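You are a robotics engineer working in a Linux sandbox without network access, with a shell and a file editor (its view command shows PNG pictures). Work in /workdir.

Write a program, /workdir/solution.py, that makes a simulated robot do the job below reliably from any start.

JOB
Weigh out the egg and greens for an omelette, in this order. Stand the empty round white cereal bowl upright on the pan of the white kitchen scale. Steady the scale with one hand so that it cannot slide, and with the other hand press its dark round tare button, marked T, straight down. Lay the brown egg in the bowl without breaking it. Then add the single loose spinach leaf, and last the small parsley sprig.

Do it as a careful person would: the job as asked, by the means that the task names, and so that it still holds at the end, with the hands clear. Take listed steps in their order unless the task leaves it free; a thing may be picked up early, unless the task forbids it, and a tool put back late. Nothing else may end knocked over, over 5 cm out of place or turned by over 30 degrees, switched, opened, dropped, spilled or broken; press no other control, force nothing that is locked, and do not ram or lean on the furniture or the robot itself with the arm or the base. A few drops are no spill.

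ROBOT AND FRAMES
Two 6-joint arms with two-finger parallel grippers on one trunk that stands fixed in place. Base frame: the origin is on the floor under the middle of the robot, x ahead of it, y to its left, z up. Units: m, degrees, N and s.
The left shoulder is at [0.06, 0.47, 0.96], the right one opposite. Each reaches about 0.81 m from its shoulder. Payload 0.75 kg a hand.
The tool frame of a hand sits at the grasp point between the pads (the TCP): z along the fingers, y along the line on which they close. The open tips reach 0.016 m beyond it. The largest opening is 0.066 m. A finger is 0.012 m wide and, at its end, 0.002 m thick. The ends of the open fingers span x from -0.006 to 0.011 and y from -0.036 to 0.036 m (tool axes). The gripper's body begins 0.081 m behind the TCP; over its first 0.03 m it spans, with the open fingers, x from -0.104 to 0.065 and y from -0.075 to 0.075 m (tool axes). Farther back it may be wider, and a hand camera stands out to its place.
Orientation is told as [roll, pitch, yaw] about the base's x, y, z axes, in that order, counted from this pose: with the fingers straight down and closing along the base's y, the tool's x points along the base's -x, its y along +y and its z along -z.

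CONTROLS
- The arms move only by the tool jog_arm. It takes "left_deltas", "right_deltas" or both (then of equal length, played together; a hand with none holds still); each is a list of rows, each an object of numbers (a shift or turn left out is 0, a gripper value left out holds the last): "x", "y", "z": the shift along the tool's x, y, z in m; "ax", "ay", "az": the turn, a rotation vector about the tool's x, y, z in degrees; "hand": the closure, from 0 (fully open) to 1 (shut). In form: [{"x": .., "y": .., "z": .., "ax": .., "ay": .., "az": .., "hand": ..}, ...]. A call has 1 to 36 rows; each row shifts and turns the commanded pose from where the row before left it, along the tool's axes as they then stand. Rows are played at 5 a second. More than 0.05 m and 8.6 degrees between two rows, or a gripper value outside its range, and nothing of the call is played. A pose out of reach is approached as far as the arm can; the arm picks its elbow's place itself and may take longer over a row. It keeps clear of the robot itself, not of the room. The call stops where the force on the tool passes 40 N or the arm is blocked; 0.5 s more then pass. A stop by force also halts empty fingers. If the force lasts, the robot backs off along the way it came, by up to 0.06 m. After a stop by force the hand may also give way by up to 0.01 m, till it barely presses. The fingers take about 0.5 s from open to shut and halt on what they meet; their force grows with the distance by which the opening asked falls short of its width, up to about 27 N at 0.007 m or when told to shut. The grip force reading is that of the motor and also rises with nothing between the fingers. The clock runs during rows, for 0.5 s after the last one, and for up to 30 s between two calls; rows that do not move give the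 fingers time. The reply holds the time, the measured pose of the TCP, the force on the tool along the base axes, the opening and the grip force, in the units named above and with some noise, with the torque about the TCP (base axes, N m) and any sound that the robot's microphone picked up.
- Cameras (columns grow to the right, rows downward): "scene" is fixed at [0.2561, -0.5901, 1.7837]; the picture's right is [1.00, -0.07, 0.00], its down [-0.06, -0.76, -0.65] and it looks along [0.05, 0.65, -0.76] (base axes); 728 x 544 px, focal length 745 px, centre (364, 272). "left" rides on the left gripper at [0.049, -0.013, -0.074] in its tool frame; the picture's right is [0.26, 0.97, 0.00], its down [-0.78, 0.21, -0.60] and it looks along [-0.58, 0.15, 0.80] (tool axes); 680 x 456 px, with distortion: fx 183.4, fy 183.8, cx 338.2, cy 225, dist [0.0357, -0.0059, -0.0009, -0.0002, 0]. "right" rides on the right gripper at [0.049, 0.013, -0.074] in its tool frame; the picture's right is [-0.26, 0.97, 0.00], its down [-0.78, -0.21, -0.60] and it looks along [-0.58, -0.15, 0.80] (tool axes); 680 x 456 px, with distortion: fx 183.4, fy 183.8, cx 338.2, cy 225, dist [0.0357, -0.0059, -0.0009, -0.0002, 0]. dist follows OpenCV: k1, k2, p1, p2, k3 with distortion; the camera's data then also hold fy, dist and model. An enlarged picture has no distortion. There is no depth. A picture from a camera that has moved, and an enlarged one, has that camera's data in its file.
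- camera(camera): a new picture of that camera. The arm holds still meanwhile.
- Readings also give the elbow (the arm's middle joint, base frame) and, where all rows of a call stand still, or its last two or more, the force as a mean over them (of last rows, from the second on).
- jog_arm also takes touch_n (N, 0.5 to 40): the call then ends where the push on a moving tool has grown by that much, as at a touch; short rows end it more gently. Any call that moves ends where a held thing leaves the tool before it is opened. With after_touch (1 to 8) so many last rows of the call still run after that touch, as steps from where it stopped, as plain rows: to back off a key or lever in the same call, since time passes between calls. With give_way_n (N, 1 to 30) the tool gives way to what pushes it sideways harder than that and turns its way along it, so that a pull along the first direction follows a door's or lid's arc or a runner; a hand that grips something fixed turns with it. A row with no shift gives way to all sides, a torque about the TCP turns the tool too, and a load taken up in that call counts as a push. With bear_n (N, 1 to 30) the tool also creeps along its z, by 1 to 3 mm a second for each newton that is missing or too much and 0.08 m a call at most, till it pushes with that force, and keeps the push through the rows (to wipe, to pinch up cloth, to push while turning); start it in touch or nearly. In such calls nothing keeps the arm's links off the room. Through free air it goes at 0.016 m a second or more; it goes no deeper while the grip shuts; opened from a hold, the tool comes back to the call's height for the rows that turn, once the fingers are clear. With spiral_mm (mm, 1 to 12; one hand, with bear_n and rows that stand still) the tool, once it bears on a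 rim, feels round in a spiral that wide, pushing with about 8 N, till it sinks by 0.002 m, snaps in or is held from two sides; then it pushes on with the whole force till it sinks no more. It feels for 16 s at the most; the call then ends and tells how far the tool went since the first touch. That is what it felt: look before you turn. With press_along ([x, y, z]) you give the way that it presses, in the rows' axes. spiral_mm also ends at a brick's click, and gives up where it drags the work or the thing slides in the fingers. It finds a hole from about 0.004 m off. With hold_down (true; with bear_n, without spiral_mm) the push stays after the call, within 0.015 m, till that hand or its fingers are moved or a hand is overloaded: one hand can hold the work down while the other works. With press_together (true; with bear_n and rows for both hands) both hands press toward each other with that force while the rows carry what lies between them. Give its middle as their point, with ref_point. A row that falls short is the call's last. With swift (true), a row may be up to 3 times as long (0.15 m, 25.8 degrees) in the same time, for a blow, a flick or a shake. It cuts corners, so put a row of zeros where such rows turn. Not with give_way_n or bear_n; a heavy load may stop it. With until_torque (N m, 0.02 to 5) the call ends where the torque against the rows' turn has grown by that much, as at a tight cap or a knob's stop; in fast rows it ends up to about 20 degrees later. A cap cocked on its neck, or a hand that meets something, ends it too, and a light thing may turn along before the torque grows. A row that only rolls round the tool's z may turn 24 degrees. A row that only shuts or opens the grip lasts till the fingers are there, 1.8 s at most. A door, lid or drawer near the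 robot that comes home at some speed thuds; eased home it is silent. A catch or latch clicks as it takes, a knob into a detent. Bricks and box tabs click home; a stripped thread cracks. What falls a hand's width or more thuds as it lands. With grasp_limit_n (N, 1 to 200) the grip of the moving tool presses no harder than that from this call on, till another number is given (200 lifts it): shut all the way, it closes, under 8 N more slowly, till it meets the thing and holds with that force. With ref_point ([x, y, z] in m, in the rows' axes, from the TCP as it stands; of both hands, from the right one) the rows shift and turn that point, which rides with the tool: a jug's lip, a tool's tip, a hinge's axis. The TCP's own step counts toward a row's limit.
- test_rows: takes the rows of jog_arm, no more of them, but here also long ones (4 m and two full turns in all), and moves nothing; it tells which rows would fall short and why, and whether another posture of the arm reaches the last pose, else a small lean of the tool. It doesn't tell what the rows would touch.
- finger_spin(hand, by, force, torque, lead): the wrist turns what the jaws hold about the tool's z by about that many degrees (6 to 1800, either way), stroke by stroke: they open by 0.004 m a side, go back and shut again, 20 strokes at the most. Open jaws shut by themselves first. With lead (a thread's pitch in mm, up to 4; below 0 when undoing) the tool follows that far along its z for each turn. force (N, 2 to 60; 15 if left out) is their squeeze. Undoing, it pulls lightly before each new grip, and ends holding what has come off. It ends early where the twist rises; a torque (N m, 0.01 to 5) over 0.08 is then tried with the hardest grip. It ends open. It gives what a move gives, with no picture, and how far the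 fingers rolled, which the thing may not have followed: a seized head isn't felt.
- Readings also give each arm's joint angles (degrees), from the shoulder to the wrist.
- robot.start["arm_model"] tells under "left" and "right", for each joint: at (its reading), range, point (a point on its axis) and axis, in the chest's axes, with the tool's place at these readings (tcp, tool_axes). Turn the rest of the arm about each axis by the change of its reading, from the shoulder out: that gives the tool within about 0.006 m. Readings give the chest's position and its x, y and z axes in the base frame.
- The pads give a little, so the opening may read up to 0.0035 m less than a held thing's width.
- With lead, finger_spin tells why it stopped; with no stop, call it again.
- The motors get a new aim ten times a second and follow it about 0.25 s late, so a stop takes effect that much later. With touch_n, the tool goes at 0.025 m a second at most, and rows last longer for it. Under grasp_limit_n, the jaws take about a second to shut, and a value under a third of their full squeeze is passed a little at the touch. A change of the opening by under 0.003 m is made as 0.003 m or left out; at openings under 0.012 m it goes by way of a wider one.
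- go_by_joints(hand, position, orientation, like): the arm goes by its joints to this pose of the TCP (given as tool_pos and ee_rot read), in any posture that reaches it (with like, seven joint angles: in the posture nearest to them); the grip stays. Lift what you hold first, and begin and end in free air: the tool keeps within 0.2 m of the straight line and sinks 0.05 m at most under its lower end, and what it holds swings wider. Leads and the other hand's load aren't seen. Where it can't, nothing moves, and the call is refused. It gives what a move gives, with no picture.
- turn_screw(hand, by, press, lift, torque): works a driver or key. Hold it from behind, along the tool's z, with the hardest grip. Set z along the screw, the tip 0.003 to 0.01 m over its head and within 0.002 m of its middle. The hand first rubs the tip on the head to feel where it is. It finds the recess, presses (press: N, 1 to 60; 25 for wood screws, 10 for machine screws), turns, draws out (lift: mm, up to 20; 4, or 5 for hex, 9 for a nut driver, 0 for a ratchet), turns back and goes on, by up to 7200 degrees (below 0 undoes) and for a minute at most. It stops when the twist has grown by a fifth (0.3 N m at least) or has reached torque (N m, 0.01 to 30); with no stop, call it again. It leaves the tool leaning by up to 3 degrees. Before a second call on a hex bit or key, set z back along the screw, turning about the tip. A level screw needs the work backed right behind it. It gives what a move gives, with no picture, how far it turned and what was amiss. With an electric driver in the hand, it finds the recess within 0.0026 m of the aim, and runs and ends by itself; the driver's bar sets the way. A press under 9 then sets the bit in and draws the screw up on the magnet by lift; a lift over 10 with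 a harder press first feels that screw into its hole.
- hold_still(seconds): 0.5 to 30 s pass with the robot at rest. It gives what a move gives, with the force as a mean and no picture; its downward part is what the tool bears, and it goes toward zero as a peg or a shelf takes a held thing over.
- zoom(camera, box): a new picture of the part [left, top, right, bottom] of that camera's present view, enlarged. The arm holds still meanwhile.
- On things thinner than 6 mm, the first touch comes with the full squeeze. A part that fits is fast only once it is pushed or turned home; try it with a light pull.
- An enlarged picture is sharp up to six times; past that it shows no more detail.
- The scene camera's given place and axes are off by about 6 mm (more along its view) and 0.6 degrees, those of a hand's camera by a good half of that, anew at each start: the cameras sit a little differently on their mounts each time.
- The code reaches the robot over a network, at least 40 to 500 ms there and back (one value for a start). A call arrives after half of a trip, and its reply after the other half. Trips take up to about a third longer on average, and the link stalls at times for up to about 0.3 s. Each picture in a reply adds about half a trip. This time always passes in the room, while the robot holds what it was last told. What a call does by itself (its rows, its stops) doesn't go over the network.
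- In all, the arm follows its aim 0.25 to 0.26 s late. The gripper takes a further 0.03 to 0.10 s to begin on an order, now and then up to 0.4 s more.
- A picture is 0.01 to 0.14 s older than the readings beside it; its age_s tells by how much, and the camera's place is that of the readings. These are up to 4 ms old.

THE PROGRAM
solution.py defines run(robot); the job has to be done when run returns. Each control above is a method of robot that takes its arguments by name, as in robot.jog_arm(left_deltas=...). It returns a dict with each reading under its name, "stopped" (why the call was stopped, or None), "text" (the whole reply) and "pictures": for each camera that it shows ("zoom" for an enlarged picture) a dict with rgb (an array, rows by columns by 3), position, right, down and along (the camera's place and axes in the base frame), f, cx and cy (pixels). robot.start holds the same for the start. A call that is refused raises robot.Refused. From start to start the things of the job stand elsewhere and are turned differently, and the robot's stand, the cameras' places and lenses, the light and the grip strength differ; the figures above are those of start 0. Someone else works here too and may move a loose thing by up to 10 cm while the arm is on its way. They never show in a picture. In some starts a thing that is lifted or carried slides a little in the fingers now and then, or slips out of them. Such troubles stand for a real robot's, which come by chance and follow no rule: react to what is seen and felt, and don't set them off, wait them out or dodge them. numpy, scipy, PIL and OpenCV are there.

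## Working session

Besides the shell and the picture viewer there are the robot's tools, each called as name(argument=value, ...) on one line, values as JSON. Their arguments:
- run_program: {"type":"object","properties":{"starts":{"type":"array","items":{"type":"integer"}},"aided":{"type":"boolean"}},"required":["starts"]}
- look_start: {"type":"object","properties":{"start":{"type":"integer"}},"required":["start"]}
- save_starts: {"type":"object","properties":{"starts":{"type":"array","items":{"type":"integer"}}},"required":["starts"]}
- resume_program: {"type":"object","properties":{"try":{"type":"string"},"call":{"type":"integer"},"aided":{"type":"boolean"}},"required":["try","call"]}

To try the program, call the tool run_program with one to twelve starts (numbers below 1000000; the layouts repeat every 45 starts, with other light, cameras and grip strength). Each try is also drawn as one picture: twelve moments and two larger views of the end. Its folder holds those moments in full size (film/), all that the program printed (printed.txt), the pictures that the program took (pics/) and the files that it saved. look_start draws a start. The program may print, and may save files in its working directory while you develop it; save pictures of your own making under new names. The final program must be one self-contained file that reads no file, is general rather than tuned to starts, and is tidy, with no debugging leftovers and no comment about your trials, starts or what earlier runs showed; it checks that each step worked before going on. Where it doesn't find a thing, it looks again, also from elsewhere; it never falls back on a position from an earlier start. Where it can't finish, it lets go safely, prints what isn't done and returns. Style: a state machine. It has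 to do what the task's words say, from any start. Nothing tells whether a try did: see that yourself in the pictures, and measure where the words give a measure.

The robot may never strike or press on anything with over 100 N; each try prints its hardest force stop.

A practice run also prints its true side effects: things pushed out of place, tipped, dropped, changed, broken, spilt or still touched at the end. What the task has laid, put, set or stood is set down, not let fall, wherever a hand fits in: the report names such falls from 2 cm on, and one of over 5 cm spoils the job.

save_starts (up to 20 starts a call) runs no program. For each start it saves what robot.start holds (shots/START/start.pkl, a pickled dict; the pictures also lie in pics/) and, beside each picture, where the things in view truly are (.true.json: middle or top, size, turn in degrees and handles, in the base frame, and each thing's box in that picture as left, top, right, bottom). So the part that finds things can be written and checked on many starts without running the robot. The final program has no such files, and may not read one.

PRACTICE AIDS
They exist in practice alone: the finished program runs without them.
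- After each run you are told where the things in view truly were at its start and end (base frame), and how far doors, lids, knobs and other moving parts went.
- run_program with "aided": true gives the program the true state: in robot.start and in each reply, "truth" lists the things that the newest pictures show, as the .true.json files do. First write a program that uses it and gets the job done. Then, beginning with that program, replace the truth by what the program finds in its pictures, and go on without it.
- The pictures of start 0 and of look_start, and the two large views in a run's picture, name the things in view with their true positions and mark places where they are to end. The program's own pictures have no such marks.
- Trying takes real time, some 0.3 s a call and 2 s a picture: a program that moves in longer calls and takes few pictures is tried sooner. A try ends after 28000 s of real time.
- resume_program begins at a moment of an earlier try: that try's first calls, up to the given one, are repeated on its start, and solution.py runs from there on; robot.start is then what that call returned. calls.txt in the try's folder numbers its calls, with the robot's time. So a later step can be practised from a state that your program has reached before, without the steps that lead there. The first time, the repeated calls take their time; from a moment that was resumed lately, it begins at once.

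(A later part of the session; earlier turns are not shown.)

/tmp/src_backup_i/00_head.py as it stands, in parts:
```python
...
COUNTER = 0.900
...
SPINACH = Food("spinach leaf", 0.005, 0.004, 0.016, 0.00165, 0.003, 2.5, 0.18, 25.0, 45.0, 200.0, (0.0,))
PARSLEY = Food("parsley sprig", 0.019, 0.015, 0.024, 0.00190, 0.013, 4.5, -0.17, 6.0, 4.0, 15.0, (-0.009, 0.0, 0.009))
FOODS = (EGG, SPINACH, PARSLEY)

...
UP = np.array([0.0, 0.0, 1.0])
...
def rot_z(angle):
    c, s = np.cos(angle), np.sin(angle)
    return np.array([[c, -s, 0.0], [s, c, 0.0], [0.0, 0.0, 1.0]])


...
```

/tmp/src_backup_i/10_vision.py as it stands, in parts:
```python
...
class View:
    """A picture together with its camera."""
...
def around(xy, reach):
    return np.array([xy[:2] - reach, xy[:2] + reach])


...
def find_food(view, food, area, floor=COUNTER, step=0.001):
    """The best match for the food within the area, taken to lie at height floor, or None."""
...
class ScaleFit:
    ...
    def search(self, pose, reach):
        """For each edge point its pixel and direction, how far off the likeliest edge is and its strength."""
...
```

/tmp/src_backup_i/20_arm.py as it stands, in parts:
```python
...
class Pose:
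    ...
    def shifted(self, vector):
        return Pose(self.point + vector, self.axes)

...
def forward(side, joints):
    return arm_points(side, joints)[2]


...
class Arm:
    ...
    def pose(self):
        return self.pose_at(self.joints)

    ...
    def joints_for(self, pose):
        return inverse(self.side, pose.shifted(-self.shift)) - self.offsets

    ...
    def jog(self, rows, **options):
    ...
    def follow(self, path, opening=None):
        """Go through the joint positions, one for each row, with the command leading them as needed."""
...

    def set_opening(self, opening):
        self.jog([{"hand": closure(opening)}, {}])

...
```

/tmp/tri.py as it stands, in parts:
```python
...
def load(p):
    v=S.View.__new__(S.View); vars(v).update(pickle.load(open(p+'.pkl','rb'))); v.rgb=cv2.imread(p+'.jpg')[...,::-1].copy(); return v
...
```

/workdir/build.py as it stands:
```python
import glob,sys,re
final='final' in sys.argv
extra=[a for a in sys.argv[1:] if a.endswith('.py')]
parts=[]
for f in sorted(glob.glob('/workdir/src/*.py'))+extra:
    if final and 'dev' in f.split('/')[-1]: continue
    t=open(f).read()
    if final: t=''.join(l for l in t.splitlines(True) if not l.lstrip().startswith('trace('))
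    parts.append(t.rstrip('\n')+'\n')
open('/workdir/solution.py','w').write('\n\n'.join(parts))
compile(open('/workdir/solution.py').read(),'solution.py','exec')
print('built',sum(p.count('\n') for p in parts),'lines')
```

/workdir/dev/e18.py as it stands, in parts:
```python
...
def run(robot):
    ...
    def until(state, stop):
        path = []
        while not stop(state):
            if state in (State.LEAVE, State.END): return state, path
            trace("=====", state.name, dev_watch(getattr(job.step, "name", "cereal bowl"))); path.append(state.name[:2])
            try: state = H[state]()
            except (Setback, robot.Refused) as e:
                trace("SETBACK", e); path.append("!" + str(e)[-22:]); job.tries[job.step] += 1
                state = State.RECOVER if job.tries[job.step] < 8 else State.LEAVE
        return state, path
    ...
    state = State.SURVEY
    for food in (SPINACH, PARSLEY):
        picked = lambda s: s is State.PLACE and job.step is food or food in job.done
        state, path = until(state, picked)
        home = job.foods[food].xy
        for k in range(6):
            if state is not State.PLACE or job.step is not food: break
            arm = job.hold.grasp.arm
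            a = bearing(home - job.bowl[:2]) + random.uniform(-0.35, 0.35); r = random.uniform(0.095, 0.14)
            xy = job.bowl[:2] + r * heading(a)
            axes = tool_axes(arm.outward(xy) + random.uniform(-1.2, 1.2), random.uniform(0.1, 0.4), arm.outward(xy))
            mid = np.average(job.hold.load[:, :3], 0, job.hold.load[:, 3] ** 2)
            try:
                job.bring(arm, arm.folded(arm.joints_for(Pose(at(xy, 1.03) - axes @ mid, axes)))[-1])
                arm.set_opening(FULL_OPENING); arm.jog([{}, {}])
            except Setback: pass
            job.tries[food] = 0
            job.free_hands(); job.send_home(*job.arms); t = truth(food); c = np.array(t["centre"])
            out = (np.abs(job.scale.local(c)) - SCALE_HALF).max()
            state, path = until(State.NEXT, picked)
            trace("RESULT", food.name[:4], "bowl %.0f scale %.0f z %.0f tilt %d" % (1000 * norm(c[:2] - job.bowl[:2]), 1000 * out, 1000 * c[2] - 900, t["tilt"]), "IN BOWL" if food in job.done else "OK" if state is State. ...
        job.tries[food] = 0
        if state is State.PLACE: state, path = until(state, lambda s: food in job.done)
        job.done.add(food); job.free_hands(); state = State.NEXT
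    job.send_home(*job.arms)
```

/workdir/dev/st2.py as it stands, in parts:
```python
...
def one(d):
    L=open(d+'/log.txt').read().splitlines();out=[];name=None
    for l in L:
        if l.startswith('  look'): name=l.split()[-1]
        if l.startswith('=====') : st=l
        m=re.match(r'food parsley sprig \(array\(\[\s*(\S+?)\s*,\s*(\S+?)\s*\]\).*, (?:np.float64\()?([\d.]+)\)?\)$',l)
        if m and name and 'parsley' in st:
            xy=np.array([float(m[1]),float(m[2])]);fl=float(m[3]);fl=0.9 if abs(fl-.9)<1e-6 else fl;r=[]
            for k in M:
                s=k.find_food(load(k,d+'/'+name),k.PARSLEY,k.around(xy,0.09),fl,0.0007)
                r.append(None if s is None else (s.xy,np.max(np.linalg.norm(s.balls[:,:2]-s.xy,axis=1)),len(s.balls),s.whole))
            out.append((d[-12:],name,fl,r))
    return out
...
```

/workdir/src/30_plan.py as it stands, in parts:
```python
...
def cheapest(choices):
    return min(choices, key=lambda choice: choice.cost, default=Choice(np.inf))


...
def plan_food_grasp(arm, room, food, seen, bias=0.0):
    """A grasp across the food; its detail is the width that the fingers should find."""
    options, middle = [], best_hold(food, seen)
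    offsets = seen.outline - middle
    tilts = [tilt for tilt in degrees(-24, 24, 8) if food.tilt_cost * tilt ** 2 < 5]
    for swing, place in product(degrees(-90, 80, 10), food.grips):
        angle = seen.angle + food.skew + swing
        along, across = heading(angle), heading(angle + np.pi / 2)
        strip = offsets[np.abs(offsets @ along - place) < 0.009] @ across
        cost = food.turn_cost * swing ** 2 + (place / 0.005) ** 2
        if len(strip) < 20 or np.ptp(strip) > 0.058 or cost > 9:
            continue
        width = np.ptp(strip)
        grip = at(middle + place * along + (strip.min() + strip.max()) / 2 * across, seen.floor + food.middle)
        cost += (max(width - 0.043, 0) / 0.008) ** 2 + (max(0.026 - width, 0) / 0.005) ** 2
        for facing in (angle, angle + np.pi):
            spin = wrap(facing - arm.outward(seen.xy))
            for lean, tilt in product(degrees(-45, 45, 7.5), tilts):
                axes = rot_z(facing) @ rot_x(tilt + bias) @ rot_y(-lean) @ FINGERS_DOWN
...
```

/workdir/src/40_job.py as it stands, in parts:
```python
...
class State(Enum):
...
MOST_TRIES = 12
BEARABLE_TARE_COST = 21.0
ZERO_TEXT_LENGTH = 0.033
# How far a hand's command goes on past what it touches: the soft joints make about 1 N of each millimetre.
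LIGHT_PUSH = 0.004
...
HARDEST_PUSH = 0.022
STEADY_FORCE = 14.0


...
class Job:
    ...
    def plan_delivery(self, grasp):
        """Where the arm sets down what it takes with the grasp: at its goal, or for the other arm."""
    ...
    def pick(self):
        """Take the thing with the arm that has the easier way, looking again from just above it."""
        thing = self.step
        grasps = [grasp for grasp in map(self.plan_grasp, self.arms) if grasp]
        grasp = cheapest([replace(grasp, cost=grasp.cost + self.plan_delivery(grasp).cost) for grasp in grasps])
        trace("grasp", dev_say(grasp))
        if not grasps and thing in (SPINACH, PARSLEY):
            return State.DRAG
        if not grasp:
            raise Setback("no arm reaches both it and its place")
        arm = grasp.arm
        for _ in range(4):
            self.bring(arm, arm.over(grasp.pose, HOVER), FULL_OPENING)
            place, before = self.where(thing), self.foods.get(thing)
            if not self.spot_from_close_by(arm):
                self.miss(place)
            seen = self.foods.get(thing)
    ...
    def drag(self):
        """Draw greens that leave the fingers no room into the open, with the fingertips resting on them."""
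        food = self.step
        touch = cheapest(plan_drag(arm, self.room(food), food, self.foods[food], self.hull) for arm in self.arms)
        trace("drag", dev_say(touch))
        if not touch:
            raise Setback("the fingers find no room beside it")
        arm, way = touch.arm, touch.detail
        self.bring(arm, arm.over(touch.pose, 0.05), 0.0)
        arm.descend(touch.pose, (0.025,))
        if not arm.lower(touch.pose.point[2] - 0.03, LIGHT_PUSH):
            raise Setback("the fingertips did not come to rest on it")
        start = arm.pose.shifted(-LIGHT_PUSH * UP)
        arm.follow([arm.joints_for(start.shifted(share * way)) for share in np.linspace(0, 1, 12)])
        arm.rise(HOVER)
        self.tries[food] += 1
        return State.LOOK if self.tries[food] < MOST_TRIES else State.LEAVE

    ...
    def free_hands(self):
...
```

```bash
cd /workdir && cat > dev/dr.py <<'E'
import sys,glob,re,numpy as np
for d in sorted(glob.glob('/workdir/runs/%s*'%sys.argv[1])):
    L=open(d+'/log.txt').read().splitlines()
    for i,l in enumerate(L):
        if l.startswith('===== DRAG'):
            j=next(k for k in range(i+1,len(L)) if L[k].startswith('====='))
            J=[x for x in L[i:j] if x.startswith('  jog') and '|' in x]
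            def tr(x): return np.array(re.search(r'\| \[(.*?)\]',x)[1].split(','),float)
            def tc(x): return np.array(re.search(r'\[(.*?)\]',x)[1].split(),float)
            m=[k for k,x in enumerate(J) if re.search(r'jog \w+ \S+ 12 ',x) and tc(x)[2]<0.99]
            s=L[i+1][:140]
            if m:
                k=m[-1]; s+=' | z %.1f->%.1f hand %s food %s Fz %s'%(1000*tc(J[k-1])[2]-916,1000*tc(J[k])[2]-916,(1000*(tc(J[k])-tc(J[k-1])))[:2].round(),(1000*(tr(J[-1])-tr(J[0]))).round(),[re.search(r'F \d+ (\S+)',x)[1][:4] for x in J[k-1:k+1]])
            print(d[-7:],i,l[11:15],s)
E
python3 dev/dr.py 055 | sed 's/open 0.000//; s/L 0.[0-9]* //'; grep -h -B1 -A0 "^at grasp" runs/055_start{3,7,21}/log.txt >/dev/null; python3 dev/pg.py spinach 055_start3 055_start7 055_start21 055_start10| cut -c1-110
```

```text
start10 637 spin drag left cost 1.0 lean 24 roll 55 at [ 0.365  -0.0471  0.9438]  [-0.1043 -0.0057  0.    ] | z 25.5->7.9 hand [-103.   -3.] food [-6.  1.  0.] Fz ['8.50', '0.00']
start21 367 spin drag right cost 0.4 lean 0 roll -6 at [ 0.3868 -0.1078  0.925 ]  [-0.003  -0.0437  0.    ] | z 6.0->3.1 hand [ -4. -43.] food [1. 0. 0.] Fz ['8.60', '0.30']
start21 393 spin drag right cost 0.5 lean 8 roll 27 at [ 0.393  -0.1072  0.9259]  [-0.0037 -0.0441  0.    ] | z 6.8->1.6 hand [ -4. -44.] food [ 1. -3.  0.] Fz ['7.70', '0.60']
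start21 420 spin drag right cost 0.4 lean 8 roll 54 at [ 0.386  -0.1064  0.9253]  [-0.005  -0.0424  0.    ] | z 7.1->1.6 hand [ -5. -41.] food [-1. -5.  0.] Fz ['6.70', '-0.3']
start21 639 spin drag right cost 0.2 lean 8 roll -38 at [ 0.4333 -0.1117  0.9259]  [-0.0527 -0.0469  0.    ] | z 7.1->5.2 hand [-52. -46.] food [-3.  1.  0.] Fz ['8.30', '0.40']
start21 666 spin drag right cost 0.4 lean 8 roll -37 at [ 0.4323 -0.1156  0.9259]  [-0.0351 -0.0324  0.    ] | z 6.2->2.7 hand [-35. -32.] food [-5. -2.  0.] Fz ['6.70', '0.40']
start21 749 spin drag right cost 0.3 lean 16 roll -5 at [ 0.4233 -0.1089  0.9267]  [-0.0382 -0.0507  0.    ] | z 8.6->5.5 hand [-38. -51.] food [ 0. -1.  0.] Fz ['5.30', '-0.9']
start21 777 spin drag right cost 0.4 lean 8 roll -38 at [ 0.4254 -0.1111  0.9259]  [-0.024  -0.0352  0.    ] | z 6.6->4.3 hand [-24. -35.] food [-6.  2.  0.] Fz ['5.90', '0.30']
start21 804 spin drag right cost 0.4 lean 8 roll -38 at [ 0.4185 -0.1095  0.9259]  [-0.0334 -0.0522  0.    ] | z 6.3->4.8 hand [-34. -51.] food [-5.  0.  0.] Fz ['3.90', '0.10']
start21 831 spin drag right cost 0.3 lean 8 roll -5 at [ 0.4159 -0.1117  0.9259]  [-0.0135 -0.0364  0.    ] | z 6.2->2.6 hand [-14. -36.] food [-2.  0.  0.] Fz ['8.40', '0.60']
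start21 994 pars drag left cost 2.1 lean 24 roll 59 at [0.374  0.0355 0.9688]  [-0.0919  0.0303  0.    ] | z 50.8->47.3 hand [-89.  29.] food [ 2. -1.  0.] Fz ['8.10', '-0.4']
start21 1022 pars drag left cost 2.0 lean 8 roll -90 at [0.3878 0.0725 0.9683]  [-0.0938  0.0306  0.    ] | z 36.4->31.9 hand [-94.  30.] food [-47.  13.  18.] Fz ['4.60', '2.30']
_start3 315 spin drag right cost 0.0 lean 0 roll 0 at [ 0.3449 -0.0803  0.925 ]  [-0.0397 -0.0043  0.    ] | z 8.1->6.0 hand [-41.  -3.] food [-25.  -2.   0.] Fz ['5.10', '0.90']
_start3 528 spin drag right cost 0.2 lean 16 roll 0 at [ 0.3471 -0.0607  0.9267]  [-0.0398 -0.0051  0.    ] | z 8.5->8.4 hand [-36.  -4.] food [-34.  -5.   0.] Fz ['9.40', '3.10']
_start3 768 pars drag left cost 1.5 lean 32 roll 57 at [0.3603 0.0384 0.9686]  [-0.0848 -0.0069  0.    ] | z 35.2->28.3 hand [-83.  -6.] food [-5. -4. -2.] Fz ['5.30', '0.00']
_start3 801 pars drag left cost 1.3 lean 8 roll 58 at [0.351  0.0426 0.9683]  [-0.0793  0.007   0.    ]
_start3 835 pars drag left cost 1.3 lean 16 roll 58 at [0.3509 0.0423 0.9687]  [-0.0792  0.0072  0.    ]
_start3 868 pars drag left cost 2.2 lean 16 roll 56 at [0.3501 0.0253 0.9687]  [-0.0791  0.0072  0.    ] | z 26.9->25.5 hand [-78.   7.] food [-5. -4. -2.] Fz ['6.10', '-1.7']
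_start3 907 pars drag left cost 2.3 lean 24 roll 58 at [0.356  0.0311 0.9508]  [-0.0858 -0.014   0.    ] | z 47.5->40.8 hand [-85. -13.] food [ 0. -1.  0.] Fz ['10.9', '0.90']
_start3 937 pars drag left cost 2.4 lean 24 roll 57 at [0.3506 0.0285 0.9508]  [-0.0856  0.0015  0.    ] | z 41.8->36.4 hand [-85.   1.] food [0. 1. 0.] Fz ['5.70', '0.30']
_start3 969 pars drag left cost 2.6 lean 32 roll 58 at [0.3566 0.0362 0.9506]  [-0.0866 -0.0139  0.    ] | z 48.5->43.0 hand [-85. -13.] food [0. 0. 0.] Fz ['8.60', '-3.0']
055_start3   r lean  0 L 0.392 w 40 ['0.049', '0.04'] [40.4, 40.3, 66.0] ok
055_start3   r lean  8 L 0.487 w 41 ['0.05', '0.041'] [0.0, 0.0] PICK fingers did not get hold of it
055_start3   r lean 11 L 0.529 w 43 ['0.052', '0.041'] [28.1, 27.9, 0.0] PICK fingers did not get hold of it
055_start3   r lean 12 L 0.524 w 41 ['0.052', '0.041'] [0.0, 0.0, 0.0] PICK fingers did not get hold of it
055_start3   r lean  0 L 0.487 w 41 ['0.05', '0.041'] [40.6, 40.5, 66.0] ok
055_start3   r lean  0 L 0.525 w 43 ['0.062', '0.043'] [38.0, 38.9, 65.9] ok
055_start3   l lean 15 L 0.576 w 46 ['0.053', '0.04'] [38.8, 38.7, 65.6] ok
055_start3   r lean  2 L 0.502 w 40 ['0.057', '0.041'] [39.6, 39.5, 65.5] ok
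055_start3   r lean 15 L 0.477 w 45 ['0.059', '0.041'] [42.7, 42.7, 65.7] ok
055_start3   r lean 15 L 0.489 w 42 ['0.052', '0.041'] [40.6, 40.6, 40.5] ok
055_start7   r lean  0 L 0.417 w 41 ['0.056', '0.04'] [40.6, 40.5, 66.0] ok
055_start7   r lean 24 L 0.464 w 41 ['0.055', '0.041'] [0.4, 0.4, 0.4] PICK fingers did not get hold of it
055_start7   r lean  2 L 0.467 w 41 ['0.056', '0.04'] [55.2, 55.1, 66.0] ok
055_start7   r lean 17 L 0.468 w 40 ['0.055', '0.041'] [25.2, 25.1, 65.5] ok
055_start7   r lean 24 L 0.472 w 40 ['0.054', '0.041'] [0.0, 0.0, 0.0] PICK fingers did not get hold of it
055_start7   r lean 24 L 0.466 w 42 ['0.049', '0.041'] [26.4, 26.4, 19.2] PICK fingers did not get hold of it
055_start7   r lean  0 L 0.476 w 41 ['0.056', '0.04'] [40.3, 40.1, 66.0] ok
055_start7   r lean  0 L 0.477 w 42 ['0.058', '0.029'] [39.9, 40.0, 65.9] ok
055_start7   r lean  0 L 0.508 w 41 ['0.056', '0.04'] [41.0, 40.8, 65.8] ok
055_start7   l lean  8 L 0.563 w 42 ['0.058', '0.031'] [39.8, 39.8, 39.9] ok
055_start21  r lean  0 L 0.430 w 41 ['0.05', '0.04'] [40.1, 40.1, 66.0] ok
055_start21  r lean  0 L 0.525 w 40 ['0.05', '0.04'] [39.8, 39.8, 65.8] ok
055_start21  r lean 11 L 0.538 w 42 ['0.051', '0.04'] [31.0, 31.0, 0.0] PICK fingers did not get hold of it
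055_start21  r lean 11 L 0.540 w 42 ['0.051', '0.04'] [0.0, 0.0] PICK fingers did not get hold of it
055_start21  r lean 46 L 0.374 w 43 ['0.045', '0.038'] [0.0, 0.0, 0.0] PICK fingers did not get hold of it
055_start21  r lean 12 L 0.543 w 44 ['0.052', '0.04'] [21.1, 20.4, 0.0] PICK fingers did not get hold of it
055_start21  r lean  2 L 0.504 w 45 ['0.051', '0.04'] [42.2, 42.2, 66.0] ok
055_start21  r lean 23 L 0.498 w 47 ['0.067', '0.047'] [38.0, 38.0, 66.0] ok
055_start21  r lean 10 L 0.565 w 45 ['0.059', '0.027'] [27.7, 27.6, 22.4] PICK fingers did not get hold of it
055_start21  r lean 46 L 0.391 w 45 ['0.059', '0.023'] [0.0, 0.0, 0.0] PICK fingers did not get hold of it
055_start10  r lean  0 L 0.467 w 40 ['0.056', '0.04'] [40.8, 40.8, 66.0] ok
055_start10  r lean 15 L 0.578 w 45 ['0.056', '0.041'] [40.2, 40.8, 26.4] PICK : the held thing left the tool
055_start10  r lean  8 L 0.567 w 45 ['0.057', '0.04'] [44.0, 44.0, 66.0] ok
055_start10  r lean  0 L 0.463 w 41 ['0.056', '0.04'] [39.6, 39.6, 65.6] ok
055_start10  r lean  0 L 0.483 w 41 ['0.057', '0.04'] [39.4, 39.6, 19.6] PICK : the held thing left the tool
055_start10  r lean  0 L 0.482 w 41 ['0.057', '0.04'] [46.0, 39.6, 12.0] PICK : the held thing left the tool
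055_start10  r lean  2 L 0.478 w 41 ['0.057', '0.04'] [40.0, 39.8, 15.2] PICK : the held thing left the tool
055_start10  r lean  2 L 0.487 w 41 ['0.057', '0.04'] [39.6, 39.6, 21.2] PICK : the held thing left the tool
055_start10  r lean  0 L 0.482 w 41 ['0.058', '0.04'] [39.2, 39.2, 18.2] PICK : the held thing left the tool
055_start10  r lean  0 L 0.483 w 41 ['0.058', '0.04'] [39.4, 39.4, 66.0] ok
055_start10  r lean 23 L 0.498 w 42 ['0.06', '0.04'] [39.6, 40.2, 66.0] ok
055_start10  r lean 24 L 0.533 w 45 ['0.056', '0.041'] [41.4, 41.6, 65.6] ok
055_start10  r lean  0 L 0.503 w 41 ['0.049', '0.04'] [42.0, 40.6, 40.6] okTraceback (most recent call last):
  File "/workdir/dev/dr.py", line 6, in <module>
    j=next(k for k in range(i+1,len(L)) if L[k].startswith('====='))
StopIteration
```

```bash
cd /workdir && grep -n "^grasp\|^food spin\|RESULT\|SETBACK\|^at grasp" runs/055_start10/log.txt | sed -n 18,52p | sed 's/np.float64//g; s/array//; s/open 0.*//' | cut -c1-130; python3 - <<'E'
import cv2,numpy as np,re
L=open('/workdir/runs/055_start3/log.txt').read().splitlines()
a=[re.search(r'v\d+',L[max(j for j in range(i) if ' look ' in L[j])])[0] for i in (768,907)]
ims=[cv2.imread('/workdir/runs/055_start3/%s.jpg'%k) for k in a]
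L=open('/workdir/runs/055_start21/log.txt').read().splitlines()
ims+=[cv2.imread('/workdir/runs/055_start21/%s.jpg'%re.search(r'v\d+',L[max(j for j in range(i) if ' look ' in L[j])])[0]) for i in (367,639)]
T=[]
for im in ims:
    k=min(400/im.shape[1],300/im.shape[0]); im=cv2.resize(im,None,fx=k,fy=k,interpolation=cv2.INTER_AREA); t=np.zeros((300,400,3),'u1'); t[:im.shape[0],:im.shape[1]]=im[:300,:400]; T.append(t)
cv2.imwrite('/tmp/m.png',np.hstack(T))
E
```

```text
195:SETBACK the right arm was stopped in row 4 (right hand): the held thing left the tool
212:food spinach leaf (([ 0.3665, -0.0317]), 100, (0.056), (0.041), True, 0.918)
214:grasp right cost 8.9 lean 15 L 0.579 roll -71 at [ 0.3633 -0.0262  0.9354] 
218:food spinach leaf (([ 0.3663, -0.033 ]), 105, (0.056), (0.041), True, 0.918)
219:grasp right cost 6.2 lean 8 L 0.567 roll -79 at [ 0.3635 -0.0295  0.9353] 
223:food spinach leaf (([ 0.3657, -0.0332]), 106, (0.057), (0.04), True, 0.918)
236:at grasp [ 0.2746  0.3447 -0.0247]
249:RESULT spin bowl 108 scale -29 z 22 tilt 10 OK NE LO PI !ld thing left the tool RE NE LO PI
263:food spinach leaf (([ 0.273, -0.088]), 131, (0.054), (0.04), True, 0.9)
265:grasp right cost 2.6 lean 0 L 0.466 roll -81 at [ 0.2679 -0.0832  0.917 ] 
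269:food spinach leaf (([ 0.2703, -0.0914]), 129, (0.056), (0.04), True, 0.9)
270:grasp right cost 0.2 lean 0 L 0.463 roll -79 at [ 0.2654 -0.0865  0.917 ] 
274:food spinach leaf (([ 0.2699, -0.0919]), 128, (0.056), (0.04), True, 0.9)
287:at grasp [ 1.043   1.62   -0.7881]
299:RESULT spin bowl 199 scale 67 z 4 tilt 10 OK NE LO PI
313:food spinach leaf (([ 0.3061, -0.0901]), -142, (0.054), (0.041), True, 0.9)
315:grasp right cost 9.7 lean 8 L 0.496 roll 23 at [ 0.3104 -0.0843  0.9212] 
319:food spinach leaf (([ 0.3044, -0.0908]), -148, (0.057), (0.04), False, 0.9)
320:grasp right cost 5.9 lean 0 L 0.483 roll 33 at [ 0.3106 -0.0878  0.917 ] 
324:food spinach leaf (([ 0.3048, -0.0907]), -148, (0.057), (0.04), False, 0.9)
325:grasp right cost 6.0 lean 0 L 0.484 roll 33 at [ 0.3111 -0.0877  0.917 ] 
329:food spinach leaf (([ 0.305 , -0.0911]), -147, (0.057), (0.04), False, 0.9)
330:grasp right cost 6.2 lean 0 L 0.483 roll 32 at [ 0.3112 -0.088   0.917 ] 
334:food spinach leaf (([ 0.3048, -0.0911]), -147, (0.057), (0.04), False, 0.9)
335:grasp right cost 6.1 lean 0 L 0.483 roll 32 at [ 0.311 -0.088  0.917] 
339:food spinach leaf (([ 0.3044, -0.0912]), -148, (0.057), (0.04), False, 0.9)
352:at grasp [-0.2146 -2.0124 -0.7986]
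363:SETBACK the right arm was stopped in row 4 (right hand): the held thing left the tool
377:food spinach leaf (([ 0.3058, -0.0922]), -145, (0.055), (0.04), True, 0.9)
379:grasp right cost 9.2 lean 0 L 0.483 roll 30 at [ 0.3119 -0.0889  0.917 ] 
383:food spinach leaf (([ 0.3053, -0.0932]), -147, (0.057), (0.04), False, 0.9)
384:grasp right cost 6.4 lean 0 L 0.482 roll 32 at [ 0.3115 -0.09    0.917 ] 
388:food spinach leaf (([ 0.3053, -0.0931]), -148, (0.057), (0.04), False, 0.9)
389:grasp right cost 6.3 lean 0 L 0.482 roll 32 at [ 0.3115 -0.09    0.917 ] 
393:food spinach leaf (([ 0.3053, -0.0933]), -147, (0.057), (0.04), False, 0.9)
```

View /tmp/m.png

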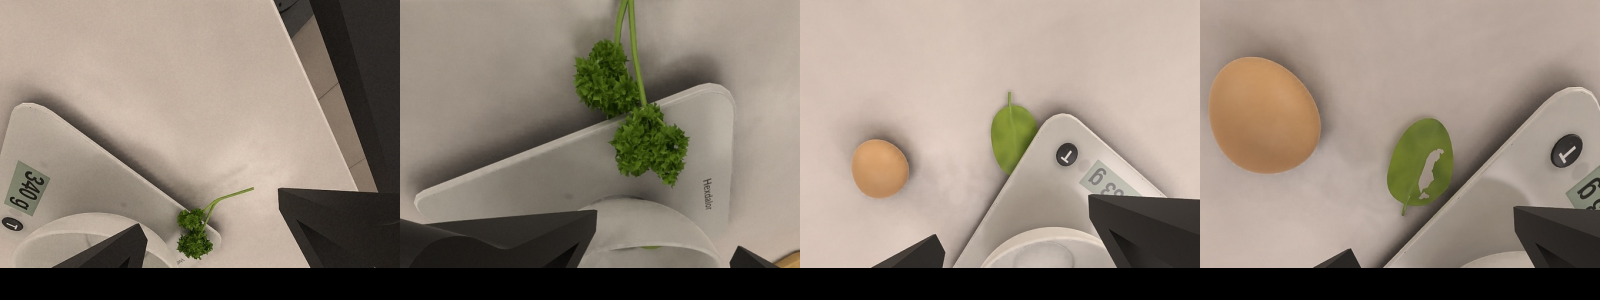

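```bash
cd /workdir && python3 - <<'E'
p='src/40_job.py'; t=open(p).read()
old='''        start = arm.pose.shifted(-LIGHT_PUSH * UP)
        arm.follow([arm.joints_for(start.shifted(share * way)) for share in np.linspace(0, 1, 12)])
'''
new='''        arm.wipe(way, LIGHT_FORCE)
'''
assert old in t; t=t.replace(old,new)
t=t.replace('''STEADY_FORCE = 14.0
''','''LIGHT_FORCE = 2.0
STEADY_FORCE = 14.0
''')
t=t.replace('''BEARABLE_TARE_COST = 21.0
''','''BEARABLE_TARE_COST = 21.0
BEARABLE_LEAF_COST = 5.0
''')
old='''        if not grasps and thing in (SPINACH, PARSLEY):
            return State.DRAG
'''
assert old in t; t=t.replace(old,'')
old='''        grasp = cheapest([replace(grasp, cost=grasp.cost + self.plan_delivery(grasp).cost) for grasp in grasps])
'''
new='''        awkward = thing is SPINACH and cheapest(grasps).cost > BEARABLE_LEAF_COST and self.tries[thing] % 2
        if awkward or not grasps and thing in (SPINACH, PARSLEY):
            return State.DRAG
'''+old
assert old in t; t=t.replace(old,new)
open(p,'w').write(t)
p='src/20_arm.py'; t=open(p).read()
old='''    def set_opening(self, opening):
'''
new='''    def wipe(self, way, force):
        """Draw the fingertips along the way while they bear on what is under them."""
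        start, end = self.joints, self.joints_for(self.pose.shifted(way))
        step = (forward(self.side, end).point - forward(self.side, start).point) @ self.read.axes / 10
        self.jog([dict(zip("xyz", map(float, step)))] * 10, bear_n=force, press_along=list(-self.read.axes[2]))
        self.lead = np.zeros(6)

'''+old
t=t.replace(old,new); open(p,'w').write(t)
p='src/00_head.py'; t=open(p).read()
t=t.replace('''4.5, -0.17, 6.0, 4.0, 15.0, (-0.009, 0.0, 0.009))''','''4.5, -0.17, 6.0, 4.0, 15.0,
               (-0.032, -0.009, 0.0, 0.009, 0.032))''')
open(p,'w').write(t)
p='src/30_plan.py'; t=open(p).read()
t=t.replace('''cost = food.turn_cost * swing ** 2 + (place / 0.005) ** 2
        if len(strip) < 20 or np.ptp(strip) > 0.058 or cost > 9:''','''cost = food.turn_cost * swing ** 2 + min((place / 0.005) ** 2, 7.0)
        if len(strip) < 20 or np.ptp(strip) > 0.058 or cost > 12:''')
open(p,'w').write(t)
E
sed -i 's/j=next(k for k in range(i+1,len(L)) if L\[k\].startswith(.=====.))/j=next((k for k in range(i+1,len(L)) if L[k].startswith("=====")),len(L))/; s/S+ 12 /S+ 10 /' dev/dr.py
python3 - <<'E'
import sys,pickle; sys.path.insert(0,'/workdir')
exec(open('/workdir/dev/p0.py').read())
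def loadv(p):
    v=View.__new__(View); vars(v).update(pickle.load(open(p+'.pkl','rb'))); v.rgb=cv2.imread(p+'.jpg')[...,::-1].copy(); return v
T=find_food(loadv('/workdir/runs/054_start15/v033'),PARSLEY,around(np.array([0.326,0.128]),0.13),COUNTER,0.0007)
R=rot_z(T.angle)[:2,:2]
print((np.c_[(T.balls[:,:2]-T.balls[0,:2])@R,T.balls[:,3]]*1000).round())
E
```

```text
[[  0.   0.  13.]
 [-32.   1.  12.]
 [ 10.  15.   4.]
 [ 18.  -1.   4.]
 [-16.   9.   4.]
 [-40.  26.   3.]
 [ -2. -18.   3.]
 [-33.  22.   3.]
 [-55.  60.   3.]
 [-48.  44.   3.]
 [-45.  35.   3.]
 [-26.  17.   3.]
 [-52.  52.   3.]
 [ 16.   9.   3.]]
```

```bash
cd /workdir && sed -i 's/r = random.uniform(0.095, 0.14)/r = random.uniform(0.105, 0.135)/; s/at(xy, 1.03)/at(xy, 1.012)/; s/job.tries\[food\] = 0\n            job.free/XX/' dev/e18.py && python3 - <<'E'
p='/workdir/dev/e18.py'; t=open(p).read()
t=t.replace("            job.tries[food] = 0\n            job.free_hands()","            job.tries[food] = 1\n            job.free_hands()").replace("job.tries[job.step] < 8","job.tries[job.step] < 10")
open(p,'w').write(t)
E
python3 build.py dev/e18.py
```

```text
built 2148 lines
```

run_program(starts=[3,7,21,10,39], aided=true)

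```text
start 3: the program ran to its end; ended at 1189 s after 620 calls; force stops 0; side effects: parsley sprig is still touched; picture: runs/056_start3/film.png
truly, at the start (base frame, m): cereal bowl middle [0.361, 0.276, 0.934], turned -88.0 degrees; kitchen scale pan top [0.465, 0.014, 0.918], turned 1.0 degrees; kitchen scale middle [0.465, -0.004, 0.909], turned 1.0 degrees; kitchen scale tare button middle [0.522, -0.089, 0.919], slid to -0.0 (shut 0.0, open 0.002); egg middle [0.518, -0.227, 0.919], turned -180.0 degrees; spinach leaf middle [0.257, -0.143, 0.904], turned 112.0 degrees; parsley sprig middle [0.292, 0.057, 0.921], turned 114.0 degrees; top right island drawer middle [0.477, 0.02, 0.779], slid to 0.0 (shut 0.0, open 0.475)
truly, at the end (base frame, m): cereal bowl middle [0.488, -0.009, 0.952], turned -82.0 degrees; kitchen scale pan top [0.465, 0.014, 0.918], turned 1.0 degrees; kitchen scale middle [0.465, -0.004, 0.909], turned 1.0 degrees; kitchen scale tare button middle [0.522, -0.089, 0.919], slid to -0.0 (shut 0.0, open 0.002); egg middle [0.518, -0.227, 0.919], turned -180.0 degrees; spinach leaf middle [0.491, 0.002, 0.929], turned -109.0 degrees; parsley sprig middle [0.17, 0.123, 0.824], turned -14.0 degrees; china garlic spoon middle [0.585, 0.645, 0.916], turned -59.0 degrees; square dinner plate middle [0.659, 0.453, 0.914], turned -83.0 degrees; china salt spoon middle [0.635, 0.669, 0.916], turned -57.0 degrees
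truly, parts that move: kitchen scale tare button slides from 0 (shut) to 2 (open) mm: -0 at the start, -0 to -0 on the way, -0 at the end; top right island drawer slides from 0 (shut) to 475 (open) mm: 0 at the start, 0 to 0 on the way, 0 at the end; dial turns from 0 (shut) to 355 (open) degrees: 0 at the start, 0 to 0 on the way, 0 at the end; second right island drawer slides from 0 (shut) to 475 (open) mm: 0 at the start, 0 to 0 on the way, 0 at the end; third right island drawer slides from 0 (shut) to 475 (open) mm: 0 at the start, 0 to 0 on the way, 0 at the end

start 7: the program ran to its end; ended at 895 s after 596 calls; force stops 0; side effects: none; picture: runs/056_start7/film.png
truly, at the start (base frame, m): cereal bowl middle [0.359, 0.38, 0.934], turned 10.0 degrees; kitchen scale pan top [0.424, 0.013, 0.918], turned 91.0 degrees; kitchen scale middle [0.442, 0.013, 0.909], turned 91.0 degrees; kitchen scale tare button middle [0.527, 0.069, 0.919], slid to -0.0 (shut 0.0, open 0.002); egg middle [0.423, -0.131, 0.919], turned -50.0 degrees; spinach leaf middle [0.264, -0.144, 0.904], turned -45.0 degrees; parsley sprig middle [0.392, 0.201, 0.921], turned -32.0 degrees; top right island drawer middle [0.477, 0.07, 0.779], slid to 0.0 (shut 0.0, open 0.475)
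truly, at the end (base frame, m): cereal bowl middle [0.422, 0.001, 0.952], turned -27.0 degrees; kitchen scale pan top [0.424, 0.012, 0.918], turned 91.0 degrees; kitchen scale middle [0.442, 0.012, 0.909], turned 91.0 degrees; kitchen scale tare button middle [0.527, 0.069, 0.919], slid to -0.0 (shut 0.0, open 0.002); egg middle [0.423, -0.131, 0.919], turned -50.0 degrees; spinach leaf middle [0.379, -0.085, 0.904], turned 154.0 degrees; parsley sprig middle [0.416, 0.0, 0.948], turned -144.0 degrees; square dinner plate middle [0.659, 0.503, 0.914], turned -83.0 degrees
truly, parts that move: kitchen scale tare button slides from 0 (shut) to 2 (open) mm: -0 at the start, -0 to -0 on the way, -0 at the end; top right island drawer slides from 0 (shut) to 475 (open) mm: 0 at the start, 0 to 0 on the way, 0 at the end; dial turns from 0 (shut) to 355 (open) degrees: 0 at the start, 0 to 0 on the way, 0 at the end; second right island drawer slides from 0 (shut) to 475 (open) mm: 0 at the start, 0 to 0 on the way, 0 at the end; third right island drawer slides from 0 (shut) to 475 (open) mm: 0 at the start, 0 to 0 on the way, 0 at the end

start 21: the program ran to its end; ended at 661 s after 464 calls; force stops 0; side effects: none; picture: runs/056_start21/film.png
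truly, at the start (base frame, m): cereal bowl middle [0.417, 0.177, 0.934], turned -91.0 degrees; kitchen scale pan top [0.468, -0.01, 0.918], turned -90.0 degrees; kitchen scale middle [0.45, -0.01, 0.909], turned -90.0 degrees; kitchen scale tare button middle [0.364, -0.065, 0.919], slid to -0.0 (shut 0.0, open 0.002); egg middle [0.464, -0.194, 0.919], turned 75.0 degrees; spinach leaf middle [0.373, -0.231, 0.904], turned -57.0 degrees; parsley sprig middle [0.277, 0.156, 0.921], turned 84.0 degrees; top right island drawer middle [0.477, 0.02, 0.779], slid to 0.0 (shut 0.0, open 0.475)
truly, at the end (base frame, m): cereal bowl middle [0.462, -0.015, 0.952], turned -98.0 degrees; kitchen scale pan top [0.468, -0.01, 0.918], turned -90.0 degrees; kitchen scale middle [0.45, -0.01, 0.909], turned -90.0 degrees; kitchen scale tare button middle [0.364, -0.065, 0.919], slid to -0.0 (shut 0.0, open 0.002); egg middle [0.464, -0.194, 0.919], turned 76.0 degrees; spinach leaf middle [0.449, -0.016, 0.93], turned 36.0 degrees; parsley sprig middle [0.461, -0.015, 0.958], turned -177.0 degrees; square dinner plate middle [0.659, 0.453, 0.914], turned -83.0 degrees; china salt spoon middle [0.635, 0.669, 0.916], turned -57.0 degrees
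truly, parts that move: kitchen scale tare button slides from 0 (shut) to 2 (open) mm: -0 at the start, -0 to -0 on the way, -0 at the end; top right island drawer slides from 0 (shut) to 475 (open) mm: 0 at the start, 0 to 0 on the way, 0 at the end; second right island drawer slides from 0 (shut) to 475 (open) mm: 0 at the start, 0 to 0 on the way, 0 at the end; dial turns from 0 (shut) to 355 (open) degrees: 0 at the start, 0 to 0 on the way, 0 at the end; third right island drawer slides from 0 (shut) to 475 (open) mm: 0 at the start, 0 to 0 on the way, 0 at the end

start 10: the program ran to its end; ended at 770 s after 443 calls; force stops 0; side effects: none; picture: runs/056_start10/film.png
truly, at the start (base frame, m): cereal bowl middle [0.43, 0.15, 0.934], turned -90.0 degrees; kitchen scale pan top [0.468, -0.06, 0.918], turned -90.0 degrees; kitchen scale middle [0.45, -0.06, 0.909], turned -90.0 degrees; kitchen scale tare button middle [0.364, -0.115, 0.919], slid to -0.0 (shut 0.0, open 0.002); egg middle [0.284, -0.315, 0.919], turned -34.0 degrees; spinach leaf middle [0.276, -0.09, 0.904], turned -111.0 degrees; parsley sprig middle [0.283, 0.164, 0.921], turned 136.0 degrees; top right island drawer middle [0.477, -0.03, 0.779], slid to 0.0 (shut 0.0, open 0.475)
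truly, at the end (base frame, m): cereal bowl middle [0.458, -0.057, 0.952], turned -98.0 degrees; kitchen scale pan top [0.468, -0.06, 0.918], turned -90.0 degrees; kitchen scale middle [0.45, -0.06, 0.909], turned -90.0 degrees; kitchen scale tare button middle [0.365, -0.115, 0.919], slid to -0.0 (shut 0.0, open 0.002); egg middle [0.284, -0.315, 0.919], turned -34.0 degrees; spinach leaf middle [0.451, -0.047, 0.93], turned -35.0 degrees; parsley sprig middle [0.458, -0.056, 0.957], turned 73.0 degrees; square dinner plate middle [0.659, 0.403, 0.914], turned -83.0 degrees
truly, parts that move: kitchen scale tare button slides from 0 (shut) to 2 (open) mm: -0 at the start, -0 to 2 on the way, -0 at the end; top right island drawer slides from 0 (shut) to 475 (open) mm: 0 at the start, 0 to 0 on the way, 0 at the end; second right island drawer slides from 0 (shut) to 475 (open) mm: 0 at the start, 0 to 0 on the way, 0 at the end; dial turns from 0 (shut) to 355 (open) degrees: 0 at the start, 0 to 0 on the way, 0 at the end; third right island drawer slides from 0 (shut) to 475 (open) mm: 0 at the start, 0 to 0 on the way, 0 at the end

start 39: the program ran to its end; ended at 924 s after 510 calls; force stops 1, the hardest at 40 N; side effects: none; picture: runs/056_start39/film.png
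truly, at the start (base frame, m): cereal bowl middle [0.48, 0.25, 0.934], turned -90.0 degrees; kitchen scale pan top [0.548, -0.032, 0.918], turned -91.0 degrees; kitchen scale middle [0.53, -0.031, 0.909], turned -91.0 degrees; kitchen scale tare button middle [0.443, -0.084, 0.919], slid to -0.0 (shut 0.0, open 0.002); egg middle [0.463, -0.16, 0.919], turned -74.0 degrees; spinach leaf middle [0.346, -0.103, 0.904], turned 42.0 degrees; parsley sprig middle [0.332, 0.259, 0.921], turned 83.0 degrees; top right island drawer middle [0.527, 0.07, 0.779], slid to 0.0 (shut 0.0, open 0.475)
truly, at the end (base frame, m): cereal bowl middle [0.535, -0.039, 0.952], turned -128.0 degrees; kitchen scale pan top [0.548, -0.031, 0.918], turned -91.0 degrees; kitchen scale middle [0.53, -0.031, 0.909], turned -91.0 degrees; kitchen scale tare button middle [0.443, -0.084, 0.919], slid to -0.0 (shut 0.0, open 0.002); egg middle [0.467, -0.158, 0.919], turned -79.0 degrees; spinach leaf middle [0.535, -0.039, 0.93], turned 47.0 degrees; parsley sprig middle [0.421, 0.005, 0.938], turned 72.0 degrees
truly, parts that move: kitchen scale tare button slides from 0 (shut) to 2 (open) mm: -0 at the start, -0 to -0 on the way, -0 at the end; top right island drawer slides from 0 (shut) to 475 (open) mm: 0 at the start, 0 to 0 on the way, 0 at the end; second right island drawer slides from 0 (shut) to 475 (open) mm: 0 at the start, 0 to 0 on the way, 0 at the end; dial turns from 0 (shut) to 355 (open) degrees: 0 at the start, 0 to 0 on the way, 0 at the end; third right island drawer slides from 0 (shut) to 475 (open) mm: 0 at the start, 0 to 0 on the way, 0 at the end
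```

```bash
cd /workdir && for d in runs/056*; do echo $d; grep -h RESULT $d/log.txt | cut -c8-260 | sed 's/RE NE LO//g; s/NE LO PI//'; done; python3 dev/dr.py 056 | sed 's/open 0.000//; s/L 0.[0-9]* //; s/roll.*\] *\[/[/'
```

```text
runs/056_start10
spin bowl 105 scale -19 z 22 tilt 10 OK 
spin bowl 187 scale 63 z 4 tilt 173 OK 
spin bowl 112 scale -10 z 22 tilt 10 OK 
spin bowl 104 scale -21 z 22 tilt 10 FAIL  DR LO PI DR LO PI DR LO PI DR LO PI DR LO PI DR !find no room beside it  PI DR LO PI DR !find no room beside it  PI DR !find no room beside it
pars bowl 204 scale 70 z 7 tilt 153 OK 
pars bowl 123 scale 27 z 32 tilt 53 OK  !no longer where it was  PI
pars bowl 201 scale 65 z 23 tilt 162 OK 
pars bowl 203 scale 64 z 7 tilt 153 OK 
pars bowl 173 scale 59 z 7 tilt 153 OK 
pars bowl 161 scale 75 z 21 tilt 21 OK 
runs/056_start21
spin bowl 146 scale 35 z 4 tilt 10 OK 
spin bowl 149 scale 34 z 4 tilt 10 OK  DR LO PI
spin bowl 178 scale 83 z 4 tilt 173 OK 
spin bowl 137 scale 57 z 4 tilt 173 OK 
spin bowl 141 scale 60 z 4 tilt 10 OK  DR LO PI
spin bowl 117 scale 37 z 4 tilt 10 OK  DR LO PI
pars bowl 156 scale 33 z 7 tilt 153 OK 
pars bowl 205 scale 86 z 21 tilt 21 OK 
pars bowl 151 scale 50 z 21 tilt 21 OK 
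pars bowl 123 scale 1 z 34 tilt 174 OK 
pars bowl 209 scale 84 z 21 tilt 21 OK 
pars bowl 201 scale 72 z 21 tilt 21 OK 
runs/056_start3
spin bowl 108 scale 17 z 4 tilt 10 OK  DR LO PI
spin bowl 120 scale 29 z 4 tilt 10 OK 
spin bowl 116 scale 17 z 4 tilt 10 OK  DR LO PI
spin bowl 125 scale 35 z 4 tilt 10 OK 
spin bowl 105 scale 13 z 4 tilt 10 OK  DR LO PI
spin bowl 105 scale 22 z 4 tilt 9 OK  DR LO PI DR LO PI DR LO PI
pars bowl 161 scale 81 z 21 tilt 21 OK 
pars bowl 190 scale 102 z 21 tilt 21 OK 
pars bowl 118 scale 19 z 23 tilt 162 OK 
pars bowl 335 scale 192 z -76 tilt 110 FAIL  !did not get hold of it  PI !did not get hold of it  PI !did not get hold of it  PI !did not get hold of it  PI !did not get hold of it  PI !did not get hold of
runs/056_start39
spin bowl 145 scale 32 z 4 tilt 10 OK 
spin bowl 151 scale 36 z 4 tilt 173 OK 
spin bowl 135 scale 16 z 4 tilt 173 OK  DR LO PI DR LO PI DR LO PI DR LO PI DR LO PI
spin bowl 209 scale 90 z 4 tilt 10 OK 
spin bowl 135 scale 19 z 4 tilt 173 OK  DR LO PI DR LO PI DR LO PI
spin bowl 154 scale 32 z 4 tilt 173 OK  DR LO PI
pars bowl 182 scale 87 z 21 tilt 21 OK 
pars bowl 227 scale 62 z 7 tilt 153 OK 
pars bowl 123 scale 3 z 38 tilt 137 FAIL  ! both it and its place  PI ! both it and its place  PI ! both it and its place  PI ! both it and its place  PI ! both it and its place  PI ! both it and its place
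runs/056_start7
spin bowl 133 scale 24 z 4 tilt 173 OK 
spin bowl 126 scale 25 z 4 tilt 10 OK 
spin bowl 130 scale 35 z 4 tilt 173 OK  DR LO PI
spin bowl 139 scale 27 z 4 tilt 10 OK  DR LO PI
spin bowl 142 scale 25 z 4 tilt 173 OK 
spin bowl 116 scale 27 z 4 tilt 173 FAIL  DR LO PI DR LO PI DR LO PI DR LO PI DR LO PI DR LO PI DR LO PI !did not get hold of it  PI DR LO PI DR LO PI DR
pars bowl 177 scale 53 z 6 tilt 115 OK 
pars bowl 182 scale 62 z 23 tilt 162 OK 
pars bowl 190 scale 26 z 21 tilt 21 OK 
pars bowl 110 scale 0 z 32 tilt 30 OK  !did not get hold of it  PI
pars bowl 204 scale 111 z 21 tilt 21 OK 
pars bowl 142 scale 38 z 6 tilt 135 OK 
start10 318 spin drag right cost 0.5 lean 16 [-0.0821 -0.0041  0.    ] | z 25.9->4.7 hand [-83.  -5.] food [-34.   9.  -8.] Fz ['6.00', '-1.1']
start10 343 spin drag right cost 0.5 lean 8 [-0.052  0.001  0.   ] | z 18.2->0.8 hand [-46.  -2.] food [-1.  0.  0.] Fz ['8.00', '5.10']
start10 364 spin drag right cost 0.5 lean 0 [-0.0514  0.0017  0.    ] | z 17.7->-0.1 hand [-45.  -1.] food [-1.  0.  0.] Fz ['7.50', '3.90']
start10 385 spin drag right cost 0.5 lean 8 [-0.05    0.0014  0.    ] | z 15.4->0.9 hand [-39.  -1.] food [-3.  0. -1.] Fz ['11.2', '6.10']
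start10 407 spin drag right cost 0.4 lean 8 [-0.0474  0.0018  0.    ] | z 12.2->0.9 hand [-40.  -0.] food [-35.  -1.  74.] Fz ['8.30', '8.20']
start10 462 spin drag none 40.0
start10 511 spin drag right cost 1.5 lean 40 [-0.2522  0.1475  0.    ] | z 5.9->2.1 hand [-245.  146.] food [-240.  154.   22.] Fz ['2.30', '3.40']
start10 540 spin drag none 40.0
start10 583 spin drag none 40.0
start21 211 spin drag right cost 0.1 lean 0 [ 0.0017 -0.0492  0.    ] | z 7.3->0.1 hand [ -0. -44.] food [ 0. -6.  0.] Fz ['5.20', '5.40']
start21 390 spin drag right cost 0.2 lean 8 [-0.0934 -0.0034  0.    ] | z 8.2->1.3 hand [-90.  -5.] food [-57.  -6.   0.] Fz ['4.30', '2.10']
start21 469 spin drag right cost 0.4 lean 16 [-0.059  -0.0315  0.    ] | z 8.2->1.4 hand [-54. -31.] food [-14. -10.   0.] Fz ['5.20', '5.20']
_start3 158 spin drag right cost 0.2 lean 8 [-0.0312 -0.0157  0.    ] | z 8.5->7.0 hand [-27. -15.] food [-28. -13.   0.] Fz ['8.50', '7.20']
_start3 285 spin drag right cost 0.0 lean 0 [-0.0306 -0.0054  0.    ] | z 7.3->6.3 hand [-24.  -7.] food [-28.  -8.   0.] Fz ['5.60', '8.40']
_start3 413 spin drag right cost 0.1 lean 8 [-0.0348 -0.0072  0.    ] | z 7.6->5.5 hand [-28. -11.] food [-15.  -6.   0.] Fz ['11.9', '7.50']
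_start3 484 spin drag right cost 0.7 lean 16 [-0.0231 -0.0657  0.    ] | z 18.9->0.5 hand [-24. -61.] food [-1. -8.  0.] Fz ['5.10', '4.00']
_start3 506 spin drag right cost 0.6 lean 8 [-0.0371 -0.0582  0.    ] | z 5.9->0.1 hand [-32. -57.] food [-2. -4. -1.] Fz ['4.10', '5.60']
_start3 531 spin drag right cost 0.2 lean 8 [-0.0352 -0.0539  0.    ] | z 7.5->0.3 hand [-33. -54.] food [-14. -24.   0.] Fz ['3.10', '4.00']
start39 327 spin drag right cost 1.0 lean 16 [-0.0871  0.0297  0.    ] | z 7.1->1.0 hand [-75.  24.] food [-4.  3.  0.] Fz ['6.40', '7.40']
start39 353 spin drag right cost 1.2 lean 16 [-0.0823  0.0277  0.    ] | z 6.0->0.8 hand [-71.  21.] food [-1.  0.  0.] Fz ['9.00', '7.60']
start39 377 spin drag right cost 1.5 lean 0 [-0.081   0.0272  0.    ] | z 4.7->-0.1 hand [-68.  20.] food [-2. -3.  0.] Fz ['8.30', '6.40']
start39 404 spin drag right cost 1.5 lean 24 [-0.0822  0.0289  0.    ] | z 5.6->0.7 hand [-70.  24.] food [-4.  1.  0.] Fz ['8.40', '4.60']
start39 429 spin drag right cost 1.3 lean 16 [-0.0777  0.028   0.    ] | z 6.6->1.2 hand [-66.  22.] food [-2.  1.  0.] Fz ['8.10', '6.70']
start39 566 spin drag right cost 1.0 lean 8 [-0.0877  0.036   0.    ] | z 6.7->1.0 hand [-75.  29.] food [-4.  1.  0.] Fz ['7.40', '5.40']
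start39 591 spin drag right cost 0.8 lean 8 [-0.0819  0.0309  0.    ] | z 6.2->0.7 hand [-69.  23.] food [-3. -1.  0.] Fz ['4.60', '6.60']
start39 615 spin drag right cost 0.7 lean 8 [-0.0792  0.0312  0.    ] | z 6.9->0.7 hand [-68.  25.] food [-13.  -4.   0.] Fz ['5.10', '5.90']
start39 686 spin drag right cost 0.3 lean 0 [-0.0735  0.048   0.    ] | z 6.8->0.1 hand [-61.  40.] food [-3.  1.  0.] Fz ['11.4', '7.30']
_start7 286 spin drag right cost 0.3 lean 8 [-0.0171 -0.0038  0.    ] | z 6.1->5.6 hand [-8. -4.] food [-11.   0.   0.] Fz ['6.20', '9.10']
_start7 367 spin drag right cost 0.0 lean 0 [-0.0233 -0.0322  0.    ] | z 6.1->6.0 hand [-20. -30.] food [-21. -32.   0.] Fz ['3.80', '8.20']
_start7 480 spin drag right cost 0.1 lean 0 [-0.0348 -0.0361  0.    ] | z 5.0->-0.1 hand [-28. -36.] food [ 2. -1.  0.] Fz ['6.80', '6.30']
_start7 505 spin drag right cost 0.4 lean 0 [-0.0393 -0.0395  0.    ] | z 6.8->0.1 hand [-34. -38.] food [2. 3. 0.] Fz ['7.60', '5.40']
_start7 530 spin drag right cost 0.4 lean 8 [-0.0409 -0.0415  0.    ] | z 6.4->1.1 hand [-35. -38.] food [-1. -2.  0.] Fz ['7.50', '5.60']
_start7 556 spin drag right cost 0.3 lean 8 [-0.0403 -0.0398  0.    ] | z 6.9->1.3 hand [-36. -39.] food [0. 0. 0.] Fz ['5.20', '4.90']
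_start7 581 spin drag right cost 0.4 lean 0 [-0.0398 -0.0395  0.    ] | z 5.9->0.1 hand [-35. -39.] food [-1. -3.  0.] Fz ['8.50', '5.00']
_start7 605 spin drag right cost 0.3 lean 0 [-0.0391 -0.0371  0.    ] | z 5.0->0.0 hand [-34. -35.] food [ 0. -1.  0.] Fz ['6.00', '6.20']
_start7 629 spin drag right cost 0.3 lean 0 [-0.0389 -0.0355  0.    ] | z 5.8->-0.1 hand [-33. -32.] food [0. 0. 0.] Fz ['4.10', '6.10']
_start7 713 spin drag right cost 0.8 lean 16 [-0.0401 -0.0486  0.    ] | z 6.9->2.0 hand [-36. -43.] food [-1. -2.  0.] Fz ['2.50', '6.90']
_start7 738 spin drag right cost 0.4 lean 16 [-0.0507 -0.0442  0.    ] | z 6.7->1.8 hand [-45. -42.] food [-1. -2.  0.] Fz ['6.70', '5.50']
_start7 763 spin drag right cost 0.4 lean 16 [-0.0492 -0.0434  0.    ] | z 6.2->1.9 hand [-44. -41.] food [-1.  1.  0.] Fz ['8.60', '5.50']
```

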